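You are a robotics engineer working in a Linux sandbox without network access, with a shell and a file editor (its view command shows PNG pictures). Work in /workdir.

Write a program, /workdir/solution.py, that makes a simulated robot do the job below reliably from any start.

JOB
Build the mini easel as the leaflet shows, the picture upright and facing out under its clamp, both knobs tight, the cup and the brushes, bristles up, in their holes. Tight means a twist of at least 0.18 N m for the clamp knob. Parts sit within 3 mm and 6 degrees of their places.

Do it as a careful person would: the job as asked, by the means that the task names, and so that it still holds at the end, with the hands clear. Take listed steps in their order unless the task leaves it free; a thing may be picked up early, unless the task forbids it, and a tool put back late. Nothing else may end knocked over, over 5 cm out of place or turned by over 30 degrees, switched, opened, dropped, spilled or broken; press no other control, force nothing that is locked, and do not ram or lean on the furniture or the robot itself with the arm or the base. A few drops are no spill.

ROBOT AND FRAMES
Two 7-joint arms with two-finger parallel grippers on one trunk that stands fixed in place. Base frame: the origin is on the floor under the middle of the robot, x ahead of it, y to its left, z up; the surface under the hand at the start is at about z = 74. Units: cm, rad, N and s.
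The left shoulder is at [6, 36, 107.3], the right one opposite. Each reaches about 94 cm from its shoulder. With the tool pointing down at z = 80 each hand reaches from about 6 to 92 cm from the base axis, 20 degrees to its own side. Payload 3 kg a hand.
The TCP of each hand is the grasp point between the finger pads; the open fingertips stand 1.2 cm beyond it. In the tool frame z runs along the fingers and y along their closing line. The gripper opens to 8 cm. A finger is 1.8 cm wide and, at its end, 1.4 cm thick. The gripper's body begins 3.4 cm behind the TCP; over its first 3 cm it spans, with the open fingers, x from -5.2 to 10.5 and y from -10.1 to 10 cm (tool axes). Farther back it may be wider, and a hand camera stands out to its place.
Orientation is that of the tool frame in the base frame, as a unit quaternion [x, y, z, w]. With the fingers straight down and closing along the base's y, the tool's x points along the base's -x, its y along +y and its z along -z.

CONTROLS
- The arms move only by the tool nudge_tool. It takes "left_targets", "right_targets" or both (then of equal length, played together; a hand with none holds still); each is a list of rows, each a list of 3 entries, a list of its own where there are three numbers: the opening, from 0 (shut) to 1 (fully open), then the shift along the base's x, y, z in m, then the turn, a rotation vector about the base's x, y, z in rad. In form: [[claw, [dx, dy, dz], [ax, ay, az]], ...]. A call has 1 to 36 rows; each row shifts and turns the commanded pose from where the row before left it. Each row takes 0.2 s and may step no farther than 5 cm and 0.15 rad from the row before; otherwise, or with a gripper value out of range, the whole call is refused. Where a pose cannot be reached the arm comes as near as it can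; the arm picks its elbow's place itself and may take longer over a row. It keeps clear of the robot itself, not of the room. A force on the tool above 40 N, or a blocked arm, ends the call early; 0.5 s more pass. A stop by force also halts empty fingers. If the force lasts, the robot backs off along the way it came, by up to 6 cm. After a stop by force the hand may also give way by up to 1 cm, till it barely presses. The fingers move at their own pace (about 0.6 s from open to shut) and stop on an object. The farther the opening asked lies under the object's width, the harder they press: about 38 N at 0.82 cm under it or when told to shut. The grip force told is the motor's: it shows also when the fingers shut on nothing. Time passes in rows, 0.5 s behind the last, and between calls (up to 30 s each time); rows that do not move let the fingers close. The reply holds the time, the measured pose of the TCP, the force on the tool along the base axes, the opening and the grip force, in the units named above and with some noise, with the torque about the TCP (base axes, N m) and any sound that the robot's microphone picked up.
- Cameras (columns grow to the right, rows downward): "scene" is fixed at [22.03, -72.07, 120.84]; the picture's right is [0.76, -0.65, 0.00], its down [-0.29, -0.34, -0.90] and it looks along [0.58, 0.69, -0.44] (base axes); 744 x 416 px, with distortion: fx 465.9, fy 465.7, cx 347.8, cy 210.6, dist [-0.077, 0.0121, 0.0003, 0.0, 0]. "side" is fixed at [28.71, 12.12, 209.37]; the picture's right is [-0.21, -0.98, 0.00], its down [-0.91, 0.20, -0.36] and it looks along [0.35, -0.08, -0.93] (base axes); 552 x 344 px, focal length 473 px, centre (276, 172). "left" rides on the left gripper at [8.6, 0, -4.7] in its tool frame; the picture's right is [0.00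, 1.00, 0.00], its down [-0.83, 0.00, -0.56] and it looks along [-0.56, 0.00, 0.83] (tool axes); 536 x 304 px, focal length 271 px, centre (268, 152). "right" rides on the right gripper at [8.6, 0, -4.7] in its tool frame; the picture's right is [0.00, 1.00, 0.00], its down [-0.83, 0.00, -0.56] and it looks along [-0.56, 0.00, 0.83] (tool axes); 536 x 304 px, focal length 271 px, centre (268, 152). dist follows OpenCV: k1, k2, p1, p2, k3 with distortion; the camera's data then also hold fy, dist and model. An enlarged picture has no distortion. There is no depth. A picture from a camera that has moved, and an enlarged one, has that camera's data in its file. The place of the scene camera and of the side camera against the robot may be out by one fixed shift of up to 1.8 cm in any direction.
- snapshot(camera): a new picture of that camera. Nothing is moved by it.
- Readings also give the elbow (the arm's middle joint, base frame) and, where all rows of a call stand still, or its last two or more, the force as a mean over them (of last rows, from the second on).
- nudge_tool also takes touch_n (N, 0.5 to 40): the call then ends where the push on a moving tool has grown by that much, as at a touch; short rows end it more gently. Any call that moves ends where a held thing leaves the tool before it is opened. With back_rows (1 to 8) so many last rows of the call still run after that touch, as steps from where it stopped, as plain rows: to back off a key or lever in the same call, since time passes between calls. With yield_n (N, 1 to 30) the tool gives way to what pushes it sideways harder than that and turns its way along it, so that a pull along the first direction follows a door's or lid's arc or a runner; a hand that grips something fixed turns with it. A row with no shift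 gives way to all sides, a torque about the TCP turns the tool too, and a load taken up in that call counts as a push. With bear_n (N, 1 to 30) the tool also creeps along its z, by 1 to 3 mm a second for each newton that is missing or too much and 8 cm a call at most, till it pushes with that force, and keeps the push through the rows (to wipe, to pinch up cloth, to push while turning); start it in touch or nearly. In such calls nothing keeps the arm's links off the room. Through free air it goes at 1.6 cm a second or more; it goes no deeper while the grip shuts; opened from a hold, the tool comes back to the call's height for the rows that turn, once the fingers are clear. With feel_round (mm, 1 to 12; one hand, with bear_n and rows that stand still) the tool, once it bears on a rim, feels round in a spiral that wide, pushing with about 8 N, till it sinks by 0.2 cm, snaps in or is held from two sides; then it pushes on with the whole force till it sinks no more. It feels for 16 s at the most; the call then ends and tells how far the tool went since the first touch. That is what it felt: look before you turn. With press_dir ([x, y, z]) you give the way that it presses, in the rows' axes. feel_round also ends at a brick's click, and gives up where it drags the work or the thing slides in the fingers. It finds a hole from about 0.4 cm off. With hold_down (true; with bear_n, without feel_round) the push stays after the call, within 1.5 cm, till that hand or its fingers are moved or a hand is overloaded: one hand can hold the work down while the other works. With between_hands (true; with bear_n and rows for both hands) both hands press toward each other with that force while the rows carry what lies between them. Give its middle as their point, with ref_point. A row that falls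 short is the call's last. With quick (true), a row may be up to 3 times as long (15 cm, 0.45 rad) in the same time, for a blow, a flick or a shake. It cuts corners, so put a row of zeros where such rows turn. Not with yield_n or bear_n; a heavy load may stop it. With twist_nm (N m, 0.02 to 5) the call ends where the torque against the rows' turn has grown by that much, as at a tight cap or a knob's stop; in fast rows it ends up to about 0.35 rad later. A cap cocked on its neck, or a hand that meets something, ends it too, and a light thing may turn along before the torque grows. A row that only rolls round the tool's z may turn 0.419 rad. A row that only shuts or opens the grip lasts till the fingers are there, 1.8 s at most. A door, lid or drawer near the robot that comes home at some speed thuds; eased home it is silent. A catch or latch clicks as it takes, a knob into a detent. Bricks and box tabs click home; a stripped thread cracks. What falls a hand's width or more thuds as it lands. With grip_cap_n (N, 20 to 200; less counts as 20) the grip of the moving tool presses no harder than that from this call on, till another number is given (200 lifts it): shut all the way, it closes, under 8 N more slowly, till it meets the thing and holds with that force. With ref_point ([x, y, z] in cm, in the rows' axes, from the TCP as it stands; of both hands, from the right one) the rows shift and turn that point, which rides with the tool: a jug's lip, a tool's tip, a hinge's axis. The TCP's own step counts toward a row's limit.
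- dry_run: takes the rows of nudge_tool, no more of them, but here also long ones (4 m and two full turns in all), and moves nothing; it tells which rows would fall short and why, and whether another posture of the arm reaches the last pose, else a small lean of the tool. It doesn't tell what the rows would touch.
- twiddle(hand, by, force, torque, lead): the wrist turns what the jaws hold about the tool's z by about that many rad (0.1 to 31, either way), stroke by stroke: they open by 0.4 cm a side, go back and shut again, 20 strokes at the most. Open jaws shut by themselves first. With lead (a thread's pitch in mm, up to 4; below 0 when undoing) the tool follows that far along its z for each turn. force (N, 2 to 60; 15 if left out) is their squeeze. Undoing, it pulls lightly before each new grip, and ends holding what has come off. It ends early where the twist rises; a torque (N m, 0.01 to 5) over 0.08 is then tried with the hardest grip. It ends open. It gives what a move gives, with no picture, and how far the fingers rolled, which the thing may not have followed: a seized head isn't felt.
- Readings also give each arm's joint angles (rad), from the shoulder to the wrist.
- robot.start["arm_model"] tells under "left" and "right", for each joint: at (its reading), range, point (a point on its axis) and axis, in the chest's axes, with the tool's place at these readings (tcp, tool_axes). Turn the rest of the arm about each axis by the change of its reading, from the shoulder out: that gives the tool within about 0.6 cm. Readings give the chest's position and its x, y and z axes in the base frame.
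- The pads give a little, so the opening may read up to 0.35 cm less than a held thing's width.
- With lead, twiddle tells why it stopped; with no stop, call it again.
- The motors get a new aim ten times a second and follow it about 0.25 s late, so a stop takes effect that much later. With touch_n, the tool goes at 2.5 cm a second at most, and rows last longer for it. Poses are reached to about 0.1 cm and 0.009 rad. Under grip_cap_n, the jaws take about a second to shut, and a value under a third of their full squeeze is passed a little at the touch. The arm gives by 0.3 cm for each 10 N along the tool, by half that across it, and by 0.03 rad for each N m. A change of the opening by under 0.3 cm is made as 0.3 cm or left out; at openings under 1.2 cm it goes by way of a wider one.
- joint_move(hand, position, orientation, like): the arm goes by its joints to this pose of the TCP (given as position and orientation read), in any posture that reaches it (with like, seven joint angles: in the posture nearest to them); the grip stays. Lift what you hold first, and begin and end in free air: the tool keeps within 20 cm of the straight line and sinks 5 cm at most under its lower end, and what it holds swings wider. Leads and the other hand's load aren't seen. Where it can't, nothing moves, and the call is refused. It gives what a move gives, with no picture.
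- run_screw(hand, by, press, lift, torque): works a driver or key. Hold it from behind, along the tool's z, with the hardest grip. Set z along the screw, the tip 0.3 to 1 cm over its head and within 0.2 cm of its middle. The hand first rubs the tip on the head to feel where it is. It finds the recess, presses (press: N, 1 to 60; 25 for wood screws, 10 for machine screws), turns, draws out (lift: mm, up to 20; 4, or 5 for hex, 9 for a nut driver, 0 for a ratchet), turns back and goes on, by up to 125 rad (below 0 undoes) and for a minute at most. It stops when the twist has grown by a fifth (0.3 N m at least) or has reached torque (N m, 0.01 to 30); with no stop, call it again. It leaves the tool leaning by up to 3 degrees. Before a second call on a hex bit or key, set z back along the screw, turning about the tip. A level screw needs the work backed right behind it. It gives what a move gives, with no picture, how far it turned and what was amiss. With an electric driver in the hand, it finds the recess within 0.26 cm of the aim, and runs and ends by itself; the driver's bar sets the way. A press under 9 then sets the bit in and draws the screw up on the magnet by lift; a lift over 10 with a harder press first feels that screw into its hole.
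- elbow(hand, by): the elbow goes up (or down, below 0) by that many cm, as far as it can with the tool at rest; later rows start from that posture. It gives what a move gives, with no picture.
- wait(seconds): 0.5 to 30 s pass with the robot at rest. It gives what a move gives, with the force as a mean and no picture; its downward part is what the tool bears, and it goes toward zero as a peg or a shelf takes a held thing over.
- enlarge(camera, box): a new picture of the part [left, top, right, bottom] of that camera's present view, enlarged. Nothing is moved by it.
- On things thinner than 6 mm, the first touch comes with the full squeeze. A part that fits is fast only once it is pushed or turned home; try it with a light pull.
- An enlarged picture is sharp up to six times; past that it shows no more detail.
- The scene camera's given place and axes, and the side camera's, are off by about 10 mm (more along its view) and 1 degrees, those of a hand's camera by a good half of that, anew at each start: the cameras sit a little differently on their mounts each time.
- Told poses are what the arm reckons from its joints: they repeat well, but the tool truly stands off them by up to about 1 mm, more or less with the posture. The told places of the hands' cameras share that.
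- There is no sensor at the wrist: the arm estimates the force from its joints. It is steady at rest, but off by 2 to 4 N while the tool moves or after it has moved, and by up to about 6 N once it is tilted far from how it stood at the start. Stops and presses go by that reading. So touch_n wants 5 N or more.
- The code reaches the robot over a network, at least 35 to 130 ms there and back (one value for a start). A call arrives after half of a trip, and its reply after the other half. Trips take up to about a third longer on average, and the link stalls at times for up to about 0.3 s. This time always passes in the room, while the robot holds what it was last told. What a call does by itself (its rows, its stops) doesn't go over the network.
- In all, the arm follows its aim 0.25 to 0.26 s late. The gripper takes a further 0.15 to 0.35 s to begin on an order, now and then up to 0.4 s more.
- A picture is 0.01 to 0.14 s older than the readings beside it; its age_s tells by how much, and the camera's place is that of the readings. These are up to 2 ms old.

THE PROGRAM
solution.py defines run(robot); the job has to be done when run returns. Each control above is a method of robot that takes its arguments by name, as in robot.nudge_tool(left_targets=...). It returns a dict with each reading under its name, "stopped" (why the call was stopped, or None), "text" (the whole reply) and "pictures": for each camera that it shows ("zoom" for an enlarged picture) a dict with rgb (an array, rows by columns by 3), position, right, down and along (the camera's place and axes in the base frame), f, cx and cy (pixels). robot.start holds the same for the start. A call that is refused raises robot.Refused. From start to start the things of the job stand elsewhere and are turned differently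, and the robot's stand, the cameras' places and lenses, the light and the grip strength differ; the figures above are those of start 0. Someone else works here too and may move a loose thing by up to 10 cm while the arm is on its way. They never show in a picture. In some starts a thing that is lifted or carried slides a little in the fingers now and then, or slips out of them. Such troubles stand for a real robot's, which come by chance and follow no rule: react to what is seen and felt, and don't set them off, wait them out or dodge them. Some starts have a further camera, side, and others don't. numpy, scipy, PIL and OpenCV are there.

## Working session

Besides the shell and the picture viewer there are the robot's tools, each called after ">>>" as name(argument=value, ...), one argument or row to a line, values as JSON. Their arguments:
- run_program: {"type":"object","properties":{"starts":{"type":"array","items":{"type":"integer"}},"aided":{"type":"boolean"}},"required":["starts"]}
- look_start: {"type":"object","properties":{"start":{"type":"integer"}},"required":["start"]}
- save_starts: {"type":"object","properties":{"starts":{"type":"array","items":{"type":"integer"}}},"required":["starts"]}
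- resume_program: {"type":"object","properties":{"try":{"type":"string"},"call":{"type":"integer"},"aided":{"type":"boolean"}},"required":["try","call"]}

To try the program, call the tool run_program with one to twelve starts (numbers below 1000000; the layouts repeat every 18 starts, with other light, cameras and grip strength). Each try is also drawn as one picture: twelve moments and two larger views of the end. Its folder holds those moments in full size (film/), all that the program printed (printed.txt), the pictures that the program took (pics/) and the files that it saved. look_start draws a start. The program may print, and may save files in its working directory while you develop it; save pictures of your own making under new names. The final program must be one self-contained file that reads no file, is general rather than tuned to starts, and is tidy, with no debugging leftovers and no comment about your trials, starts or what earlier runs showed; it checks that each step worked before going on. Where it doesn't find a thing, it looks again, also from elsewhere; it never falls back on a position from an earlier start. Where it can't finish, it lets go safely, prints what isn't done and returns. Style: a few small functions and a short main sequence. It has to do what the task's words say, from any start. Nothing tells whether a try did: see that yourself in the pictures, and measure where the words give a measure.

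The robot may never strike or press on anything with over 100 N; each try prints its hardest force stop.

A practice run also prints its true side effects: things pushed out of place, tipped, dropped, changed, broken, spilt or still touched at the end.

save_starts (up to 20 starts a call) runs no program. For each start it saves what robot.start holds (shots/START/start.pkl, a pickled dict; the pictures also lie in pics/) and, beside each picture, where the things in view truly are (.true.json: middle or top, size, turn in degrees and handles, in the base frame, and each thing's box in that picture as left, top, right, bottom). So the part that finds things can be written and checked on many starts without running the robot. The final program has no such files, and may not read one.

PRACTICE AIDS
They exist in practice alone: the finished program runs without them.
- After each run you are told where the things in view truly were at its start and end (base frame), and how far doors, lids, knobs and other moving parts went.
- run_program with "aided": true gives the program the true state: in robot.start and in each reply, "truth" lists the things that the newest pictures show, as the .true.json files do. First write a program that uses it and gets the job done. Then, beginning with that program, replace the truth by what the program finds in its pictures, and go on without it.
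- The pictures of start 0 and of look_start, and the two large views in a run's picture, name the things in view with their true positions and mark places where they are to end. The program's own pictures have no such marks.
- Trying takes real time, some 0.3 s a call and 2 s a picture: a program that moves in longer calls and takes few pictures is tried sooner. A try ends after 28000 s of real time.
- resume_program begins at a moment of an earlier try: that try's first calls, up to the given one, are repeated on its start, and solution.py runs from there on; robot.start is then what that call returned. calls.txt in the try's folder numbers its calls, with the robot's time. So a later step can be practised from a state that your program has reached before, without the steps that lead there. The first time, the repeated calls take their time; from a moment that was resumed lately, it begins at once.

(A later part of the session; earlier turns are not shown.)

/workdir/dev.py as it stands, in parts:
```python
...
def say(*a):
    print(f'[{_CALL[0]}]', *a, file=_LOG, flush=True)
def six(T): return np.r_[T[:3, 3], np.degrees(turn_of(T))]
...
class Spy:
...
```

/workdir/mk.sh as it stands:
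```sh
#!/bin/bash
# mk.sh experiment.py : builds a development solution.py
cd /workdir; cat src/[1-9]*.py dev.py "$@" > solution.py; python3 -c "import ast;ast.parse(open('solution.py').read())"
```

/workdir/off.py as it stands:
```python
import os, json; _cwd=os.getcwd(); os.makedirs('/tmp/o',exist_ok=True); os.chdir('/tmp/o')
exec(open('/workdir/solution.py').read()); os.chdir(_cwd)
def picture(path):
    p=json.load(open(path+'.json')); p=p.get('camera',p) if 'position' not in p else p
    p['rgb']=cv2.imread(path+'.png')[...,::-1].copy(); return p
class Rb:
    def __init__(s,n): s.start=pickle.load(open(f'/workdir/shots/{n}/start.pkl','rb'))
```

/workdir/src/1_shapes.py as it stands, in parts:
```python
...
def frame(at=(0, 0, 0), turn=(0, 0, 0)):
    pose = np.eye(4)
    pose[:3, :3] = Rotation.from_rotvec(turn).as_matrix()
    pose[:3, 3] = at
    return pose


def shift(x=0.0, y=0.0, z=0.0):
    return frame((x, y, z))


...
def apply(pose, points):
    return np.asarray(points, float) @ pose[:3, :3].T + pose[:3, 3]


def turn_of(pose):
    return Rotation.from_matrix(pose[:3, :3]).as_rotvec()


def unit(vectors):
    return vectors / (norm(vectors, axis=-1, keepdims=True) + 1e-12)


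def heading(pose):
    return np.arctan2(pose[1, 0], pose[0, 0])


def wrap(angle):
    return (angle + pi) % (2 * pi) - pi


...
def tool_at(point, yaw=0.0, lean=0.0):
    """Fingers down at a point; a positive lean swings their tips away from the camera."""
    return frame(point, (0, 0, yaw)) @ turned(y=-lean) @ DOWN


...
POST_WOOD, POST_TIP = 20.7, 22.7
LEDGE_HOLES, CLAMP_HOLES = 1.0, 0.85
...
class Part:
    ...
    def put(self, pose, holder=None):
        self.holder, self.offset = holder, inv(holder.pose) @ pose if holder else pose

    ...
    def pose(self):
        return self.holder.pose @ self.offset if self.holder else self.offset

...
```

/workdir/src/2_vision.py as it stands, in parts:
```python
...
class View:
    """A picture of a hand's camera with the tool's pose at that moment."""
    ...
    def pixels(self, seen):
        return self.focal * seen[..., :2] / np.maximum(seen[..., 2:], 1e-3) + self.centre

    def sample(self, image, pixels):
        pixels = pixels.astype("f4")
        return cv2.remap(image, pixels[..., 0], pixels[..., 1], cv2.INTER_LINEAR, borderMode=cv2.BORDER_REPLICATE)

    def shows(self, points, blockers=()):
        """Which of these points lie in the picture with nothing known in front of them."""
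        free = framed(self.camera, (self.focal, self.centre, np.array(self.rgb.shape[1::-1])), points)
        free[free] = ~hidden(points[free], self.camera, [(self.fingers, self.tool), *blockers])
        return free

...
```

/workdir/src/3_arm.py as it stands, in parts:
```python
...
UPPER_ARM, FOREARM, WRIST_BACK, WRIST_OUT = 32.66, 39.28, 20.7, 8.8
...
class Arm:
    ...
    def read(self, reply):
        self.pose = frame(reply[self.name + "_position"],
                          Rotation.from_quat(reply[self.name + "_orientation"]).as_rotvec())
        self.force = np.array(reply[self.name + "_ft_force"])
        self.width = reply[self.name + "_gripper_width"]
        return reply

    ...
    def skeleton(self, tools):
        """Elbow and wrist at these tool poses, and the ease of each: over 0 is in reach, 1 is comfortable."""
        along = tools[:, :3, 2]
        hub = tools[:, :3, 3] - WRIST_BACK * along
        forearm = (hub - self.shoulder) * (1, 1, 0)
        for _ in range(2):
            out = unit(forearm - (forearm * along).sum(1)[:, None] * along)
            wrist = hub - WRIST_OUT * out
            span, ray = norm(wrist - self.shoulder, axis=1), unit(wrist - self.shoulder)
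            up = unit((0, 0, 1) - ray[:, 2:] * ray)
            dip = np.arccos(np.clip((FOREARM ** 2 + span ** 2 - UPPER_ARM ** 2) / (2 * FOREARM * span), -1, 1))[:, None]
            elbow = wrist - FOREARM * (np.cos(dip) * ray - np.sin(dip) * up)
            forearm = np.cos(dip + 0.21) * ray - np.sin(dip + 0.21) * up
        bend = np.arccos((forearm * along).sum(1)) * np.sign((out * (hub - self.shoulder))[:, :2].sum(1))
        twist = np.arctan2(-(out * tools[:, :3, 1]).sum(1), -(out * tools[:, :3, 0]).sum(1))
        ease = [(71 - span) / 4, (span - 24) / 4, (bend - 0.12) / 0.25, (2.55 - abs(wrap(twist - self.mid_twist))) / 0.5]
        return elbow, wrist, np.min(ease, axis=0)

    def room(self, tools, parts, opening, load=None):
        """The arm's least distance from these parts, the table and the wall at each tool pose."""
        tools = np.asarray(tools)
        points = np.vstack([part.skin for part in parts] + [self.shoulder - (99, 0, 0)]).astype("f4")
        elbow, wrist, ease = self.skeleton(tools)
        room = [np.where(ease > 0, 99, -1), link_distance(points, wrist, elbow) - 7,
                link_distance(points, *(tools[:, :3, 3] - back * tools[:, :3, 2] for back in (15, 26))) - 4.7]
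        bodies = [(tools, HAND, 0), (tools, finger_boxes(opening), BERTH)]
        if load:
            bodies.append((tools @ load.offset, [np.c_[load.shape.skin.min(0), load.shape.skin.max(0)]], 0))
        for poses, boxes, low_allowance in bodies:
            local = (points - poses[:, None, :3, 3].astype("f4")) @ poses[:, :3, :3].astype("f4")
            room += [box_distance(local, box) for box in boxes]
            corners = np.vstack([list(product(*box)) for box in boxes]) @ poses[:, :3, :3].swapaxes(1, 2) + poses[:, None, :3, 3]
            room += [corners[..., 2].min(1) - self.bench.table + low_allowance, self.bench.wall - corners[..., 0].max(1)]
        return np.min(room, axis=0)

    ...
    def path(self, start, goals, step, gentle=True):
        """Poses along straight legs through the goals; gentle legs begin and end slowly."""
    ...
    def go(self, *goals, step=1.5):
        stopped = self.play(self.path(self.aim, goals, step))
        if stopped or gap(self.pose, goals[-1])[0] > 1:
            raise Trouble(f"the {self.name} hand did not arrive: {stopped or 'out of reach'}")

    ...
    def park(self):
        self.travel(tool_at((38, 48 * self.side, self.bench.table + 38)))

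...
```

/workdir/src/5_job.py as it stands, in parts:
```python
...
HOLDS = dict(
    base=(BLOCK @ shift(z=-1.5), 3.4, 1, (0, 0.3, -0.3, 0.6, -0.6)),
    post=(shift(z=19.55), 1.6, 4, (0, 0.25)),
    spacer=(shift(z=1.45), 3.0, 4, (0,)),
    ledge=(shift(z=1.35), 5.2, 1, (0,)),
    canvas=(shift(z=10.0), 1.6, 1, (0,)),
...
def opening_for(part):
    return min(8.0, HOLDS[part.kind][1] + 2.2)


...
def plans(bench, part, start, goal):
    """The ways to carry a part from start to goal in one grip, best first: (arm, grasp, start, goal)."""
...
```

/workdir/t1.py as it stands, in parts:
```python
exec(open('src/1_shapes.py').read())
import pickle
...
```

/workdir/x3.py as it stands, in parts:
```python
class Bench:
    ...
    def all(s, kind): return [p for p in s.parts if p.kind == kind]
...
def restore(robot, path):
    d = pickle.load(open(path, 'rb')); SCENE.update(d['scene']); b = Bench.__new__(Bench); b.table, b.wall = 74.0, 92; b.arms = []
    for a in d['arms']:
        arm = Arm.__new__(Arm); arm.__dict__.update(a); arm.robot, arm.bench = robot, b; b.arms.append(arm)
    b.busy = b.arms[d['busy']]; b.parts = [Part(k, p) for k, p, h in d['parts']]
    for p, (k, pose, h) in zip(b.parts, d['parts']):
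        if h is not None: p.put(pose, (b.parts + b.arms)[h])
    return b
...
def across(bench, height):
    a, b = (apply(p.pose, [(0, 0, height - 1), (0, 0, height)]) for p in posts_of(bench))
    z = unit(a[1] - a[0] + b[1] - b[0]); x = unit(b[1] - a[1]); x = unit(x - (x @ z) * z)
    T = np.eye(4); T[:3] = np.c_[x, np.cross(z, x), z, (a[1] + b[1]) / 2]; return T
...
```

```bash
cd /workdir; cat > t5.py <<'E'
exec(open('off.py').read())
bench = restore(None, '/workdir/runs/020_start2/s2.pkl')
part=bench.all('ledge')[0]
seat = across(bench, POST_WOOD) @ shift(0, -LEDGE_HOLES, 5.8 - POST_WOOD)
for rel in (11.5,13,14.5,16):
  for arm in bench.arms:
    for flip in (0,pi):
        grasp=HOLDS['ledge'][0]@tool_at((0,0,0),flip,0)
        tools=np.array([seat@shift(z=rel+up)@grasp for up in (0,3,7)])
        print(rel,arm.name,flip>0,arm.skeleton(tools)[2],arm.room(tools,[p for p in bench.parts if p is not part],opening_for(part)))
E
python3 t5.py
```

```text
11.5 left False [3.52 3.81 4.19] [0.72 3.16 5.87]
11.5 left True [-0.57 -0.58 -0.6 ] [-1. -1. -1.]
11.5 right False [-0.74 -0.74 -0.76] [-1. -1. -1.]
11.5 right True [2.4  2.16 1.8 ] [0.7  3.19 5.87]
13 left False [3.66 3.95 4.13] [1.76 4.62 6.49]
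13 left True [-0.58 -0.59 -0.6 ] [-1. -1. -1.]
13 right False [-0.74 -0.75 -0.76] [-1. -1. -1.]
13 right True [2.29 2.04 1.65] [1.8  4.65 6.49]
14.5 left False [3.81 4.1  3.95] [3.16 5.64 7.38]
14.5 left True [-0.58 -0.59 -0.6 ] [-1. -1. -1.]
14.5 right False [-0.74 -0.75 -0.76] [-1. -1. -1.]
14.5 right True [2.16 1.9  1.5 ] [3.19 5.64 7.38]
16 left False [3.95 4.24 3.77] [4.62 6.04 8.43]
16 left True [-0.59 -0.6  -0.61] [-1. -1. -1.]
16 right False [-0.75 -0.76 -0.77] [-1. -1. -1.]
16 right True [2.04 1.75 1.33] [4.65 6.04 8.43]
```

```bash
cd /workdir; cat > t5.py <<'E'
exec(open('off.py').read())
bench = restore(None, '/workdir/runs/020_start2/s2.pkl')
part=bench.all('ledge')[0]
print(six(part.pose))
for arm in bench.arms:
    print(arm.mid_twist)
    for flip in (0,pi):
        grasp=HOLDS['ledge'][0]@tool_at((0,0,0),flip,0)
        tools=np.array([part.pose@shift(z=up)@grasp for up in (0,3,7)])
        print(arm.name,flip>0,arm.skeleton(tools)[2],[(p.kind,arm.room(tools,[p],opening_for(part))[0].round(1)) for p in bench.parts if p is not part])
E
python3 t5.py
```

```text
[ 41.4  34.8  74.    0.    0.  171. ]
-0.7854000000000001
left False [-0.45 -0.08  0.14] [('base', np.float64(-1.0)), ('post', np.float64(-1.0)), ('post', np.float64(-1.0)), ('spacer', np.float64(-1.0)), ('spacer', np.float64(-1.0)), ('brush', np.float64(-1.0)), ('brush', np.float64(-1.0)), ('canvas', np.float64(-1.0)), ('clamp', np.float64(-1.0)), ('rail', np.float64(-1.0)), ('cup', np.float64(-1.0)), ('knob', np.float64(-1.0)), ('knob', np.float64(-1.0)), ('rack', np.float64(-1.0)), ('stand', np.float64(-1.0)), ('leaflet', np.float64(-1.0))]
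left True [-0.45 -0.08  0.46] [('base', np.float64(-1.0)), ('post', np.float64(-1.0)), ('post', np.float64(-1.0)), ('spacer', np.float64(-1.0)), ('spacer', np.float64(-1.0)), ('brush', np.float64(-1.0)), ('brush', np.float64(-1.0)), ('canvas', np.float64(-1.0)), ('clamp', np.float64(-1.0)), ('rail', np.float64(-1.0)), ('cup', np.float64(-1.0)), ('knob', np.float64(-1.0)), ('knob', np.float64(-1.0)), ('rack', np.float64(-1.0)), ('stand', np.float64(-1.0)), ('leaflet', np.float64(-1.0))]
0.7854000000000001
right False [-0.06  0.04  0.13] [('base', np.float64(-1.0)), ('post', np.float64(-1.0)), ('post', np.float64(-1.0)), ('spacer', np.float64(-1.0)), ('spacer', np.float64(-1.0)), ('brush', np.float64(-1.0)), ('brush', np.float64(-1.0)), ('canvas', np.float64(-1.0)), ('clamp', np.float64(-1.0)), ('rail', np.float64(-1.0)), ('cup', np.float64(-1.0)), ('knob', np.float64(-1.0)), ('knob', np.float64(-1.0)), ('rack', np.float64(-1.0)), ('stand', np.float64(-1.0)), ('leaflet', np.float64(-1.0))]
right True [-0.06  0.04  0.13] [('base', np.float64(-1.0)), ('post', np.float64(-1.0)), ('post', np.float64(-1.0)), ('spacer', np.float64(-1.0)), ('spacer', np.float64(-1.0)), ('brush', np.float64(-1.0)), ('brush', np.float64(-1.0)), ('canvas', np.float64(-1.0)), ('clamp', np.float64(-1.0)), ('rail', np.float64(-1.0)), ('cup', np.float64(-1.0)), ('knob', np.float64(-1.0)), ('knob', np.float64(-1.0)), ('rack', np.float64(-1.0)), ('stand', np.float64(-1.0)), ('leaflet', np.float64(-1.0))]
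```

```bash
cd /workdir; python3 -c "
exec(open('off.py').read())
m=Rb(2).start['arm_model']['left']
for k in m: print(k, np.array(m[k]).round(2).tolist())
"; cat > x8.py <<'E'
def run(robot):
    robot = Spy(robot); b = Bench(robot); b.wall = 200; L, R = b.arms
    R.park(); L.park()
    for x, y in ((41, 35), (34, 36), (30, 25), (29, 10), (29,-5), (36, 48)):
        for yaw in (-2.5, -1.2, 0, 1.2):
            top = tool_at((x, y, 100), yaw)
            try: L.go(top, step=4)
            except Trouble as t: say('top', t)
            g = tool_at((x, y, 75.3), yaw)
            rows = [[1, ((bb - a)[:3, 3] / 100).tolist(), turn_of(bb @ inv(a)).tolist()] for a, bb in zip([L.aim] + L.path(L.aim, [g], 4), L.path(L.aim, [g], 4))]
            r = robot._r.dry_run(left_targets=rows)
            say(x, y, yaw, 'ease', L.skeleton(np.array([g]))[2], r['text'][:300].replace('\n', '|'))
    for x, y in ((30, 48), (41, 52)):
        L.go(tool_at((x, y, 100), 0), step=4)
        L.go(tool_at((x, y, 76), 0), step=3); r = robot.wait(seconds=0.5); say(x, y, r['left_joint angles'], r['left_elbow'], L.skeleton(np.array([L.aim])))
        L.go(tool_at((x, y, 100), 0), step=4)
E
./mk.sh x3.py x8.py
```

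```text
at [-0.05, -0.21, -0.02, 2.26, -0.0, 1.09, -0.07]
range [[-2.86, 2.86], [-1.73, 1.73], [-2.86, 2.86], [0.1, 3.04], [-2.86, 2.86], [-0.58, 3.12], [-3.65, 2.08]]
point [[6.0, 36.0, 0.0], [6.0, 36.0, 0.0], [-0.62, 35.69, 30.9], [7.43, 36.24, 32.63], [45.25, 38.72, 22.31], [45.25, 38.72, 22.31], [54.02, 39.29, 11.6]]
axis [[0.0, 0.0, -1.0], [-0.05, 1.0, 0.0], [0.21, 0.01, -0.98], [-0.07, 1.0, -0.0], [-0.89, -0.06, 0.46], [-0.06, 1.0, 0.0], [0.0, 0.0, 1.0]]Traceback (most recent call last):
  File "<string>", line 4, in <module>
    for k in m: print(k, np.array(m[k]).round(2).tolist())
                         ~~~~~~~~~~~~~~~~~~~~^^^
numpy._core._exceptions._UFuncOutputCastingError: Cannot cast ufunc 'multiply' output from dtype('float64') to dtype('bool') with casting rule 'same_kind'
```

>>> run_program(
  starts=[0],
  aided=true,
)

```text
start 0: the program ran to its end; ended at 148 s after 65 calls; force stops 0; side effects: none; picture: runs/024_start0/film.png
truly, at the start (base frame, cm): easel base middle [85.0, 6.7, 76.7], turned 4.0 degrees; easel post middle [78.6, 37.4, 85.7], turned -68.0 degrees; spacer block middle [50.3, 4.9, 75.1], turned 69.0 degrees; stubby brush middle [82.4, 27.7, 81.1], turned -68.0 degrees; easel post middle [80.6, 32.3, 85.7], turned -68.0 degrees; spacer block middle [64.6, 17.3, 75.1], turned -166.0 degrees; stubby brush middle [84.1, 23.5, 81.1], turned -68.0 degrees; canvas ledge middle [59.7, 26.5, 74.9], turned 179.0 degrees; posy canvas middle [81.3, -22.3, 80.1], turned -74.0 degrees; canvas clamp middle [71.4, -20.0, 74.8], turned -87.0 degrees; top rail middle [55.1, -31.3, 74.6], turned -51.0 degrees; dipping cup middle [53.6, -11.9, 76.4], turned -126.0 degrees; clamp knob middle [61.3, -13.4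, 74.9], turned 86.0 degrees; clamp knob middle [67.4, -4.1, 74.9], turned 20.0 degrees; canvas holder middle [81.3, -22.3, 75.3], turned -74.0 degrees; parts holder middle [81.3, 30.4, 75.5], turned -68.0 degrees
truly, at the end (base frame, cm): easel base middle [85.0, 6.7, 76.7], turned 4.0 degrees; easel post middle [78.6, 37.4, 85.7], turned -68.0 degrees; spacer block middle [50.3, 4.9, 75.1], turned 69.0 degrees; stubby brush middle [82.4, 27.7, 81.1], turned -68.0 degrees; easel post middle [80.6, 32.3, 85.7], turned -68.0 degrees; spacer block middle [64.6, 17.3, 75.1], turned -166.0 degrees; stubby brush middle [84.1, 23.5, 81.1], turned -68.0 degrees; canvas ledge middle [59.7, 26.5, 74.9], turned 179.0 degrees; posy canvas middle [81.3, -22.3, 80.1], turned -74.0 degrees; canvas clamp middle [71.4, -20.0, 74.8], turned -87.0 degrees; top rail middle [55.1, -31.3, 74.6], turned -51.0 degrees; dipping cup middle [53.6, -11.9, 76.4], turned -126.0 degrees; clamp knob middle [61.3, -13.4, 74.9], turned 86.0 degrees; clamp knob middle [67.4, -4.1, 74.9], turned 20.0 degrees
```

```bash
cd /workdir; cut -c1-260 runs/024_start0/log.txt
```

```text
[5] 41 35 -2.5 ease [-1.79] every row is in reach
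[6] 41 35 -1.2 ease [-1.79] every row is in reach
[7] 41 35 0 ease [-1.79] every row is in reach
[8] 41 35 1.2 ease [-1.79] every row is in reach
[10] 34 36 -2.5 ease [-1.26] every row is in reach
[11] 34 36 -1.2 ease [-1.26] every row is in reach
[12] 34 36 0 ease [-1.26] every row is in reach
[13] 34 36 1.2 ease [-1.26] every row is in reach
[15] 30 25 -2.5 ease [-1.15] every row is in reach
[16] 30 25 -1.2 ease [-1.15] every row is in reach
[17] 30 25 0 ease [-1.15] every row is in reach
[18] 30 25 1.2 ease [-1.15] every row is in reach
[20] 29 10 -2.5 ease [-1.76] every row is in reach
[21] 29 10 -1.2 ease [-1.76] every row is in reach
[22] 29 10 0 ease [-1.76] every row is in reach
[23] 29 10 1.2 ease [-1.76] every row is in reach
[25] 29 -5 -2.5 ease [0.41] every row is in reach
[26] 29 -5 -1.2 ease [0.41] every row is in reach
[27] 29 -5 0 ease [0.41] every row is in reach
[28] 29 -5 1.2 ease [-0.99] every row is in reach
[30] 36 48 -2.5 ease [-1.58] every row is in reach
[31] 36 48 -1.2 ease [-1.58] every row is in reach
[32] 36 48 0 ease [-1.58] every row is in reach
[33] 36 48 1.2 ease [-1.58] every row is in reach
[36] 30 48 [-1.93, -0.808, 2.025, 2.878, 1.763, 0.723, -1.564] [21.78, 14.89, 126.51] (array([[ 24.18,  45.09, 132.88]]), array([[37.87, 51.94, 96.7 ]]), array([-1.24]))
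[40] 41 52 [-2.224, -0.827, 2.089, 2.574, 1.484, 0.696, -1.407] [27.48, 19.7, 125.69] (array([[ 22.71,  43.63, 134.32]]), array([[33.  , 48.34, 96.7 ]]), array([-0.15]))
```

```bash
cd /workdir; python3 - <<'E'
s=open('src/3_arm.py').read()
old=s[s.index("        forearm = (hub - self.shoulder) * (1, 1, 0)\n"):s.index("    def room(")]
new='''        ahead = (hub - self.shoulder) * (1, 1, 0)
        out = ahead = unit(ahead - dot(ahead, along) * along)
        for _ in range(2):
            wrist = hub - WRIST_OUT * out
            span, ray = norm(wrist - self.shoulder, axis=1), unit(wrist - self.shoulder)
            up = unit((0, 0, 1) - ray[:, 2:] * ray)
            dip = np.arccos(np.clip((FOREARM ** 2 + span ** 2 - UPPER_ARM ** 2) / (2 * FOREARM * span), -1, 1))[:, None]
            elbow = wrist - FOREARM * (np.cos(dip) * ray - np.sin(dip) * up)
            forearm = np.cos(dip + 0.21) * ray - np.sin(dip + 0.21) * up
            bend = dot(forearm, ahead)
            out = unit(forearm - dot(forearm, along) * along + np.maximum(0, 0.2 - bend) * ahead)
        twist = np.arctan2(-dot(out, tools[:, :3, 1]), -dot(out, tools[:, :3, 0]))[:, 0]
        ease = [(71 - span) / 4, (span - 17) / 12, (bend[:, 0] + 0.55) / 0.9, (2.6 - abs(wrap(twist - self.mid_twist))) / 0.5]
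        return elbow, wrist, np.min(ease, axis=0)

'''
s=s.replace(old,new); open('src/3_arm.py','w').write(s)
s=open('src/1_shapes.py').read()
s=s.replace('''def heading(pose):''','''def dot(a, b):
    return (a * b).sum(-1, keepdims=True)


def heading(pose):'''); open('src/1_shapes.py','w').write(s)
E
./mk.sh x3.py x7.py; python3 - <<'E'
import os; os.chdir('/workdir')
exec(open('off.py').read())
b=Bench(Rb(0)); L=b.arms[0]
for x,y in ((41, 35), (34, 36), (30, 25), (29, 10), (29,-5), (36, 48),(50,30),(60,0),(41,-35),(85,7),(85,24)):
    print(x,y,L.skeleton(np.array([tool_at((x,y,75.3),yaw) for yaw in (-2.5,-1.2,0,1.2,1.8)]))[2])
E
```

```text
41 35 [ 0.61  0.61  0.61  0.61 -0.03]
34 36 [0.44 0.44 0.44 0.44 0.03]
30 25 [ 0.33  0.33  0.33  0.33 -0.83]
29 10 [ 0.6   0.6   0.6  -0.46 -0.5 ]
29 -5 [ 0.86  0.86  0.86 -0.89 -0.08]
36 48 [0.55 0.55 0.55 0.55 0.55]
50 30 [ 0.8   0.8   0.8   0.8  -0.24]
60 0 [ 1.22  1.22  1.22  0.05 -1.02]
41 -35 [-0.06 -0.06 -0.06 -1.   -0.06]
85 7 [-1.3 -1.3 -1.3 -1.3 -1.3]
85 24 [-0.25 -0.25 -0.25 -0.25 -0.27]
```

>>> resume_program(
  try="020_start2",
  call=166,
  aided=true,
)

```text
start 2: the program crashed; ended at 277 s after 0 calls; force stops 0; side effects: none; picture: runs/025_start2/film.png
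truly, at the start (base frame, cm): easel base middle [49.5, 8.2, 76.7], turned -85.0 degrees; easel post middle [57.6, 44.0, 85.7], turned -76.0 degrees; spacer block middle [34.4, -4.3, 75.1], turned -88.0 degrees; stubby brush middle [60.2, 33.8, 81.1], turned -76.0 degrees; easel post middle [59.0, 38.7, 85.7], turned -76.0 degrees; spacer block middle [66.0, 19.6, 75.1], turned -120.0 degrees; stubby brush middle [61.2, 29.4, 81.1], turned -76.0 degrees; canvas ledge middle [41.4, 34.8, 74.9], turned 171.0 degrees; posy canvas middle [61.0, -20.9, 80.1], turned -89.0 degrees; canvas clamp middle [47.6, -19.2, 74.8], turned -116.0 degrees; top rail middle [32.4, -20.9, 74.6], turned 128.0 degrees; dipping cup middle [36.2, 25.8, 76.4], turned 90.0 degrees; clamp knob middle [63.6, 1.3, 74.9], turned -50.0 degrees; clamp knob middle [64.9, -5.0, 74.9], turned 171.0 degrees; parts holder middle [59.4, 36.7, 75.5], turned -76.0 degrees; canvas holder middle [61.0, -20.9, 75.3], turned -89.0 degrees
truly, at the end (base frame, cm): easel base middle [49.5, 8.2, 76.7], turned -85.0 degrees; easel post middle [53.7, 14.6, 86.8], turned 5.0 degrees; spacer block middle [52.5, 14.6, 80.2], turned 5.0 degrees; stubby brush middle [60.2, 33.8, 81.1], turned -76.0 degrees; easel post middle [54.8, 2.7, 86.8], turned -85.0 degrees; spacer block middle [53.6, 2.6, 80.2], turned -175.0 degrees; stubby brush middle [61.2, 29.4, 81.1], turned -76.0 degrees; canvas ledge middle [41.4, 34.8, 74.9], turned 171.0 degrees; posy canvas middle [61.0, -20.9, 80.1], turned -89.0 degrees; canvas clamp middle [47.6, -19.2, 74.8], turned -116.0 degrees; top rail middle [32.4, -20.9, 74.6], turned 128.0 degrees; dipping cup middle [36.2, 25.8, 76.4], turned 90.0 degrees; clamp knob middle [63.6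, 1.3, 74.9], turned -50.0 degrees; clamp knob middle [64.9, -5.0, 74.9], turned 171.0 degrees; canvas holder middle [61.0, -20.9, 75.3], turned -89.0 degrees; easel leaflet middle [80.9, -24.8, 87.3], turned -97.0 degrees
Traceback (most recent call last):
  File "solution.py", line 824, in run
    ready(bench, bench.all('ledge')[0], seat() @ shift(z=11.5))
    ~~~~~^^^^^^^^^^^^^^^^^^^^^^^^^^^^^^^^^^^^^^^^^^^^^^^^^^^^^^
  File "solution.py", line 819, in ready
    raise Trouble('no via')
<run_path>.Trouble: no via
```

```bash
cd /workdir; python3 t5.py | sed 's/np.float64//g; s/np.float32//g'
```

```text
[ 41.4  34.8  74.    0.    0.  171. ]
-0.7854000000000001
left False [0.24 0.24 0.24] [('base', (3.1)), ('post', (3.1)), ('post', (3.1)), ('spacer', (3.1)), ('spacer', (3.1)), ('brush', (3.1)), ('brush', (3.1)), ('canvas', (3.1)), ('clamp', (3.1)), ('rail', (3.1)), ('cup', (0.0)), ('knob', (3.1)), ('knob', (3.1)), ('rack', (3.1)), ('stand', (3.1)), ('leaflet', (3.1))]
left True [0.62 0.72 0.83] [('base', (3.1)), ('post', (3.1)), ('post', (3.1)), ('spacer', (3.1)), ('spacer', (3.1)), ('brush', (3.1)), ('brush', (3.1)), ('canvas', (3.1)), ('clamp', (3.1)), ('rail', (3.1)), ('cup', (0.0)), ('knob', (3.1)), ('knob', (3.1)), ('rack', (3.1)), ('stand', (3.1)), ('leaflet', (3.1))]
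0.7854000000000001
right False [-0.06  0.04  0.13] [('base', (-1.0)), ('post', (-1.0)), ('post', (-1.0)), ('spacer', (-1.0)), ('spacer', (-1.0)), ('brush', (-1.0)), ('brush', (-1.0)), ('canvas', (-1.0)), ('clamp', (-1.0)), ('rail', (-1.0)), ('cup', (-1.0)), ('knob', (-1.0)), ('knob', (-1.0)), ('rack', (-1.0)), ('stand', (-1.0)), ('leaflet', (-1.0))]
right True [-0.06  0.04  0.13] [('base', (-1.0)), ('post', (-1.0)), ('post', (-1.0)), ('spacer', (-1.0)), ('spacer', (-1.0)), ('brush', (-1.0)), ('brush', (-1.0)), ('canvas', (-1.0)), ('clamp', (-1.0)), ('rail', (-1.0)), ('cup', (-1.0)), ('knob', (-1.0)), ('knob', (-1.0)), ('rack', (-1.0)), ('stand', (-1.0)), ('leaflet', (-1.0))]
```

```bash
cd /workdir; sed -i "s|    ready(bench, bench.all('ledge')\[0\], seat() @ shift(z=11.5))|    relocate(bench, bench.all('cup')[0], frame((31, 2, 74)))\n&|" x7.py; ./mk.sh x3.py x7.py; cat > t5.py <<'E'
exec(open('off.py').read())
bench = restore(None, '/workdir/runs/020_start2/s2.pkl')
cup=bench.all('cup')[0]; print([p[0].name for p in plans(bench,cup,cup.pose,frame((31,2,74)))]); cup.put(frame((31,2,74)))
part=bench.all('ledge')[0]
seat = across(bench, POST_WOOD) @ shift(0, -LEDGE_HOLES, 5.8 - POST_WOOD)
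print([p[0].name for p in plans(bench,part,part.pose,seat@shift(z=11.5))])
E
python3 t5.py
```

```text
['right', 'right', 'left', 'left']
['left']
```

>>> resume_program(
  try="020_start2",
  call=166,
  aided=true,
)

```text
start 2: the program crashed; ended at 334 s after 27 calls; force stops 0; side effects: none; picture: runs/026_start2/film.png
truly, at the start (base frame, cm): easel base middle [49.5, 8.2, 76.7], turned -85.0 degrees; easel post middle [57.6, 44.0, 85.7], turned -76.0 degrees; spacer block middle [34.4, -4.3, 75.1], turned -88.0 degrees; stubby brush middle [60.2, 33.8, 81.1], turned -76.0 degrees; easel post middle [59.0, 38.7, 85.7], turned -76.0 degrees; spacer block middle [66.0, 19.6, 75.1], turned -120.0 degrees; stubby brush middle [61.2, 29.4, 81.1], turned -76.0 degrees; canvas ledge middle [41.4, 34.8, 74.9], turned 171.0 degrees; posy canvas middle [61.0, -20.9, 80.1], turned -89.0 degrees; canvas clamp middle [47.6, -19.2, 74.8], turned -116.0 degrees; top rail middle [32.4, -20.9, 74.6], turned 128.0 degrees; dipping cup middle [36.2, 25.8, 76.4], turned 90.0 degrees; clamp knob middle [63.6, 1.3, 74.9], turned -50.0 degrees; clamp knob middle [64.9, -5.0, 74.9], turned 171.0 degrees; parts holder middle [59.4, 36.7, 75.5], turned -76.0 degrees; canvas holder middle [61.0, -20.9, 75.3], turned -89.0 degrees
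truly, at the end (base frame, cm): easel base middle [49.5, 8.2, 76.7], turned -85.0 degrees; easel post middle [53.7, 14.6, 86.8], turned 5.0 degrees; spacer block middle [52.5, 14.6, 80.2], turned 5.0 degrees; stubby brush middle [60.2, 33.8, 81.1], turned -76.0 degrees; easel post middle [54.8, 2.7, 86.8], turned -85.0 degrees; spacer block middle [53.6, 2.6, 80.2], turned -175.0 degrees; stubby brush middle [61.2, 29.4, 81.1], turned -76.0 degrees; canvas ledge middle [41.1, 33.8, 74.9], turned 171.0 degrees; posy canvas middle [61.0, -20.9, 80.1], turned -89.0 degrees; canvas clamp middle [47.6, -19.2, 74.8], turned -116.0 degrees; top rail middle [32.4, -20.9, 74.6], turned 128.0 degrees; dipping cup middle [30.9, 1.9, 76.4], turned 90.0 degrees; clamp knob middle [63.6, 1.3, 74.9], turned -50.0 degrees; clamp knob middle [64.9, -5.0, 74.9], turned 171.0 degrees; parts holder middle [59.4, 36.7, 75.5], turned -76.0 degrees
Traceback (most recent call last):
  File "solution.py", line 826, in run
    mount(robot, bench, bench.all('ledge')[0], seat, 17.2, 11.5)
    ~~~~~^^^^^^^^^^^^^^^^^^^^^^^^^^^^^^^^^^^^^^^^^^^^^^^^^^^^^^^
  File "solution.py", line 765, in mount
    part.put(start, part.holder); take(arm, part, grasp, lift)
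                                  ~~~~^^^^^^^^^^^^^^^^^^^^^^^^
  File "solution.py", line 619, in take
    arm.go(part.pose @ shift(z=lift) @ grasp, step=1.0)
    ~~~~~~^^^^^^^^^^^^^^^^^^^^^^^^^^^^^^^^^^^^^^^^^^^^^
  File "solution.py", line 497, in go
    raise Trouble(f"the {self.name} hand did not arrive: {stopped or 'out of reach'}")
<run_path>.Trouble: the left hand did not arrive: stopped in row 7 (left hand): the held thing left the tool; the commanded pose is now the measured one
```

```bash
cd /workdir; cut -c1-260 runs/026_start2/log.txt | tail -16; tail -8 runs/026_start2/calls.txt
```

```text
[0] clamp [  47.6  -19.2   74.    -0.    -0.  -116. ]
[0] rail [ 32.4 -20.9  74.    0.    0.  128. ]
[0] cup [36.2 25.8 74.   0.   0.  90. ]
[0] knob [ 63.6   1.3  74.    0.    0.  -50. ]
[0] knob [ 64.9  -5.   74.    0.    0.  171. ]
[0] rack [ 59.4  36.7  74.    0.    0.  -76. ]
[0] stand [ 61.  -20.9  74.    0.    0.  -89. ]
[0] leaflet [ 71.3 -23.6  74.   -0.   -0.  -97. ]
[0] relocate cup right [  0.   0.   4.   0. 180.   0.]
[4]   fit#1 cup  0.98/125 moved [ 0.15 -0.07  0.   -0.   -0.   -0.  ] at [36.33 25.89 74.  ]
[12]   fit#2 cup held 0.75/85 0.40/23 0.32/5 0.27/-9 0.25/-17 0.19/-38 0.14/-55 moved [ 0.05 -0.02  0.04 -0.04 -0.24  0.  ] at [31.04  2.06 77.04]
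[13]    > nudge_tool {'touch_n': 8} stopped in row 14 (right hand): the force on the tool changed by as much as was asked; the commanded pose now  []
[14] down True [31.03  1.99 74.06]
[16] ledge plans [('left', array([  0., 180.,   0.]))]
[23]   fit#3 ledge  0.93/112 moved [ 0.1   0.04  0.    0.   -0.   -0.06] at [41.29 34.78 74.  ]
[27]    > nudge_tool {} stopped in row 7 (left hand): the held thing left the tool; the commanded pose is now the measured one []
186 322.1 s nudge_tool
187 323.3 s nudge_tool
188 324.4 s wait
189 324.4 s enlarge
190 326.3 s nudge_tool
191 329.7 s nudge_tool
192 331.4 s nudge_tool
193 333.7 s nudge_tool
```

View /workdir/runs/026_start2/film.png

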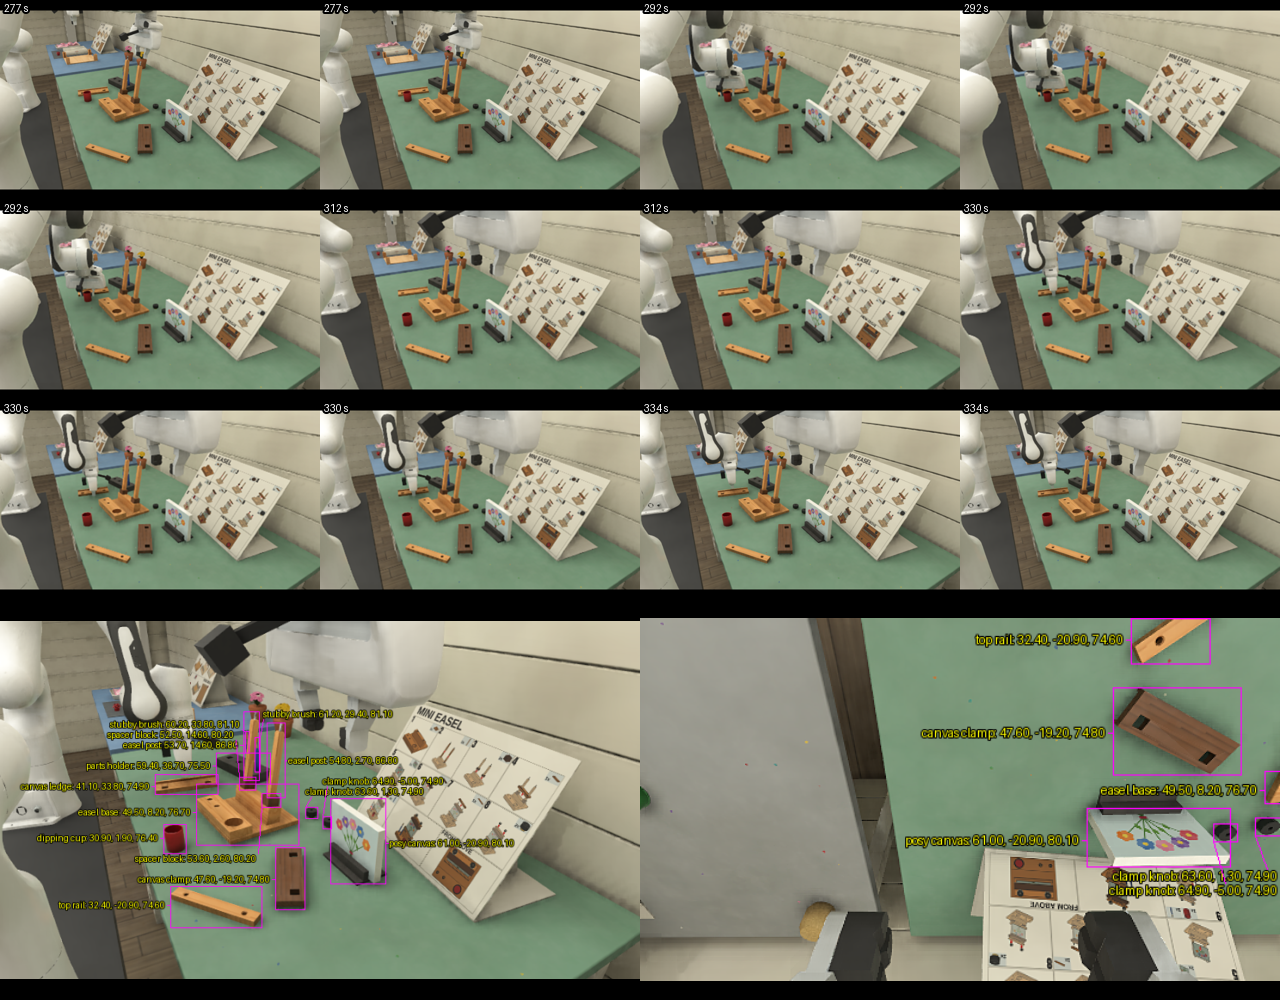

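```bash
cd /workdir
cat > t6.py <<'E'
exec(open('off.py').read())
import glob
def load(n):
    d=pickle.load(open(glob.glob(f'/workdir/runs/02[12]_start{n}/survey.pkl')[0],'rb'))
    class R: start=d['start']
    return d,R
ims=[]
for n in (18,20,23,30):
    d,R=load(n); b=Bench(R); views=[]
    for name,p,pose in d['views']:
        a=b.arms[name=='right']; a.pose=pose; views.append(View(a,p))
    X,Y=np.meshgrid(np.arange(15,120,.4),np.arange(-75,75,.4),indexing='ij'); P=np.c_[X.ravel(),Y.ravel(),np.full(X.size,74.5)]
    S=[]
    for v in views:
        u=v.pixels(apply(inv(v.camera),P)).reshape(*X.shape,2); ok=v.shows(P).reshape(X.shape)
        im=v.sample(v.rgb,u).astype('f4'); im[~ok]=np.nan; S.append(im)
    import warnings; warnings.simplefilter('ignore')
    ims.append(np.nan_to_num(np.nanmedian(S,0))[::-1,::-1,::-1])
cv2.imwrite('view/a.png',cv2.resize(np.vstack([np.hstack(ims[:2]),np.hstack(ims[2:])]),None,fx=1.6,fy=1.6))
E
python3 t6.py
```

```text
[ WARN:0@2.290] global loadsave.cpp:1063 imwrite_ Unsupported depth image for selected encoder is fallbacked to CV_8U.
```

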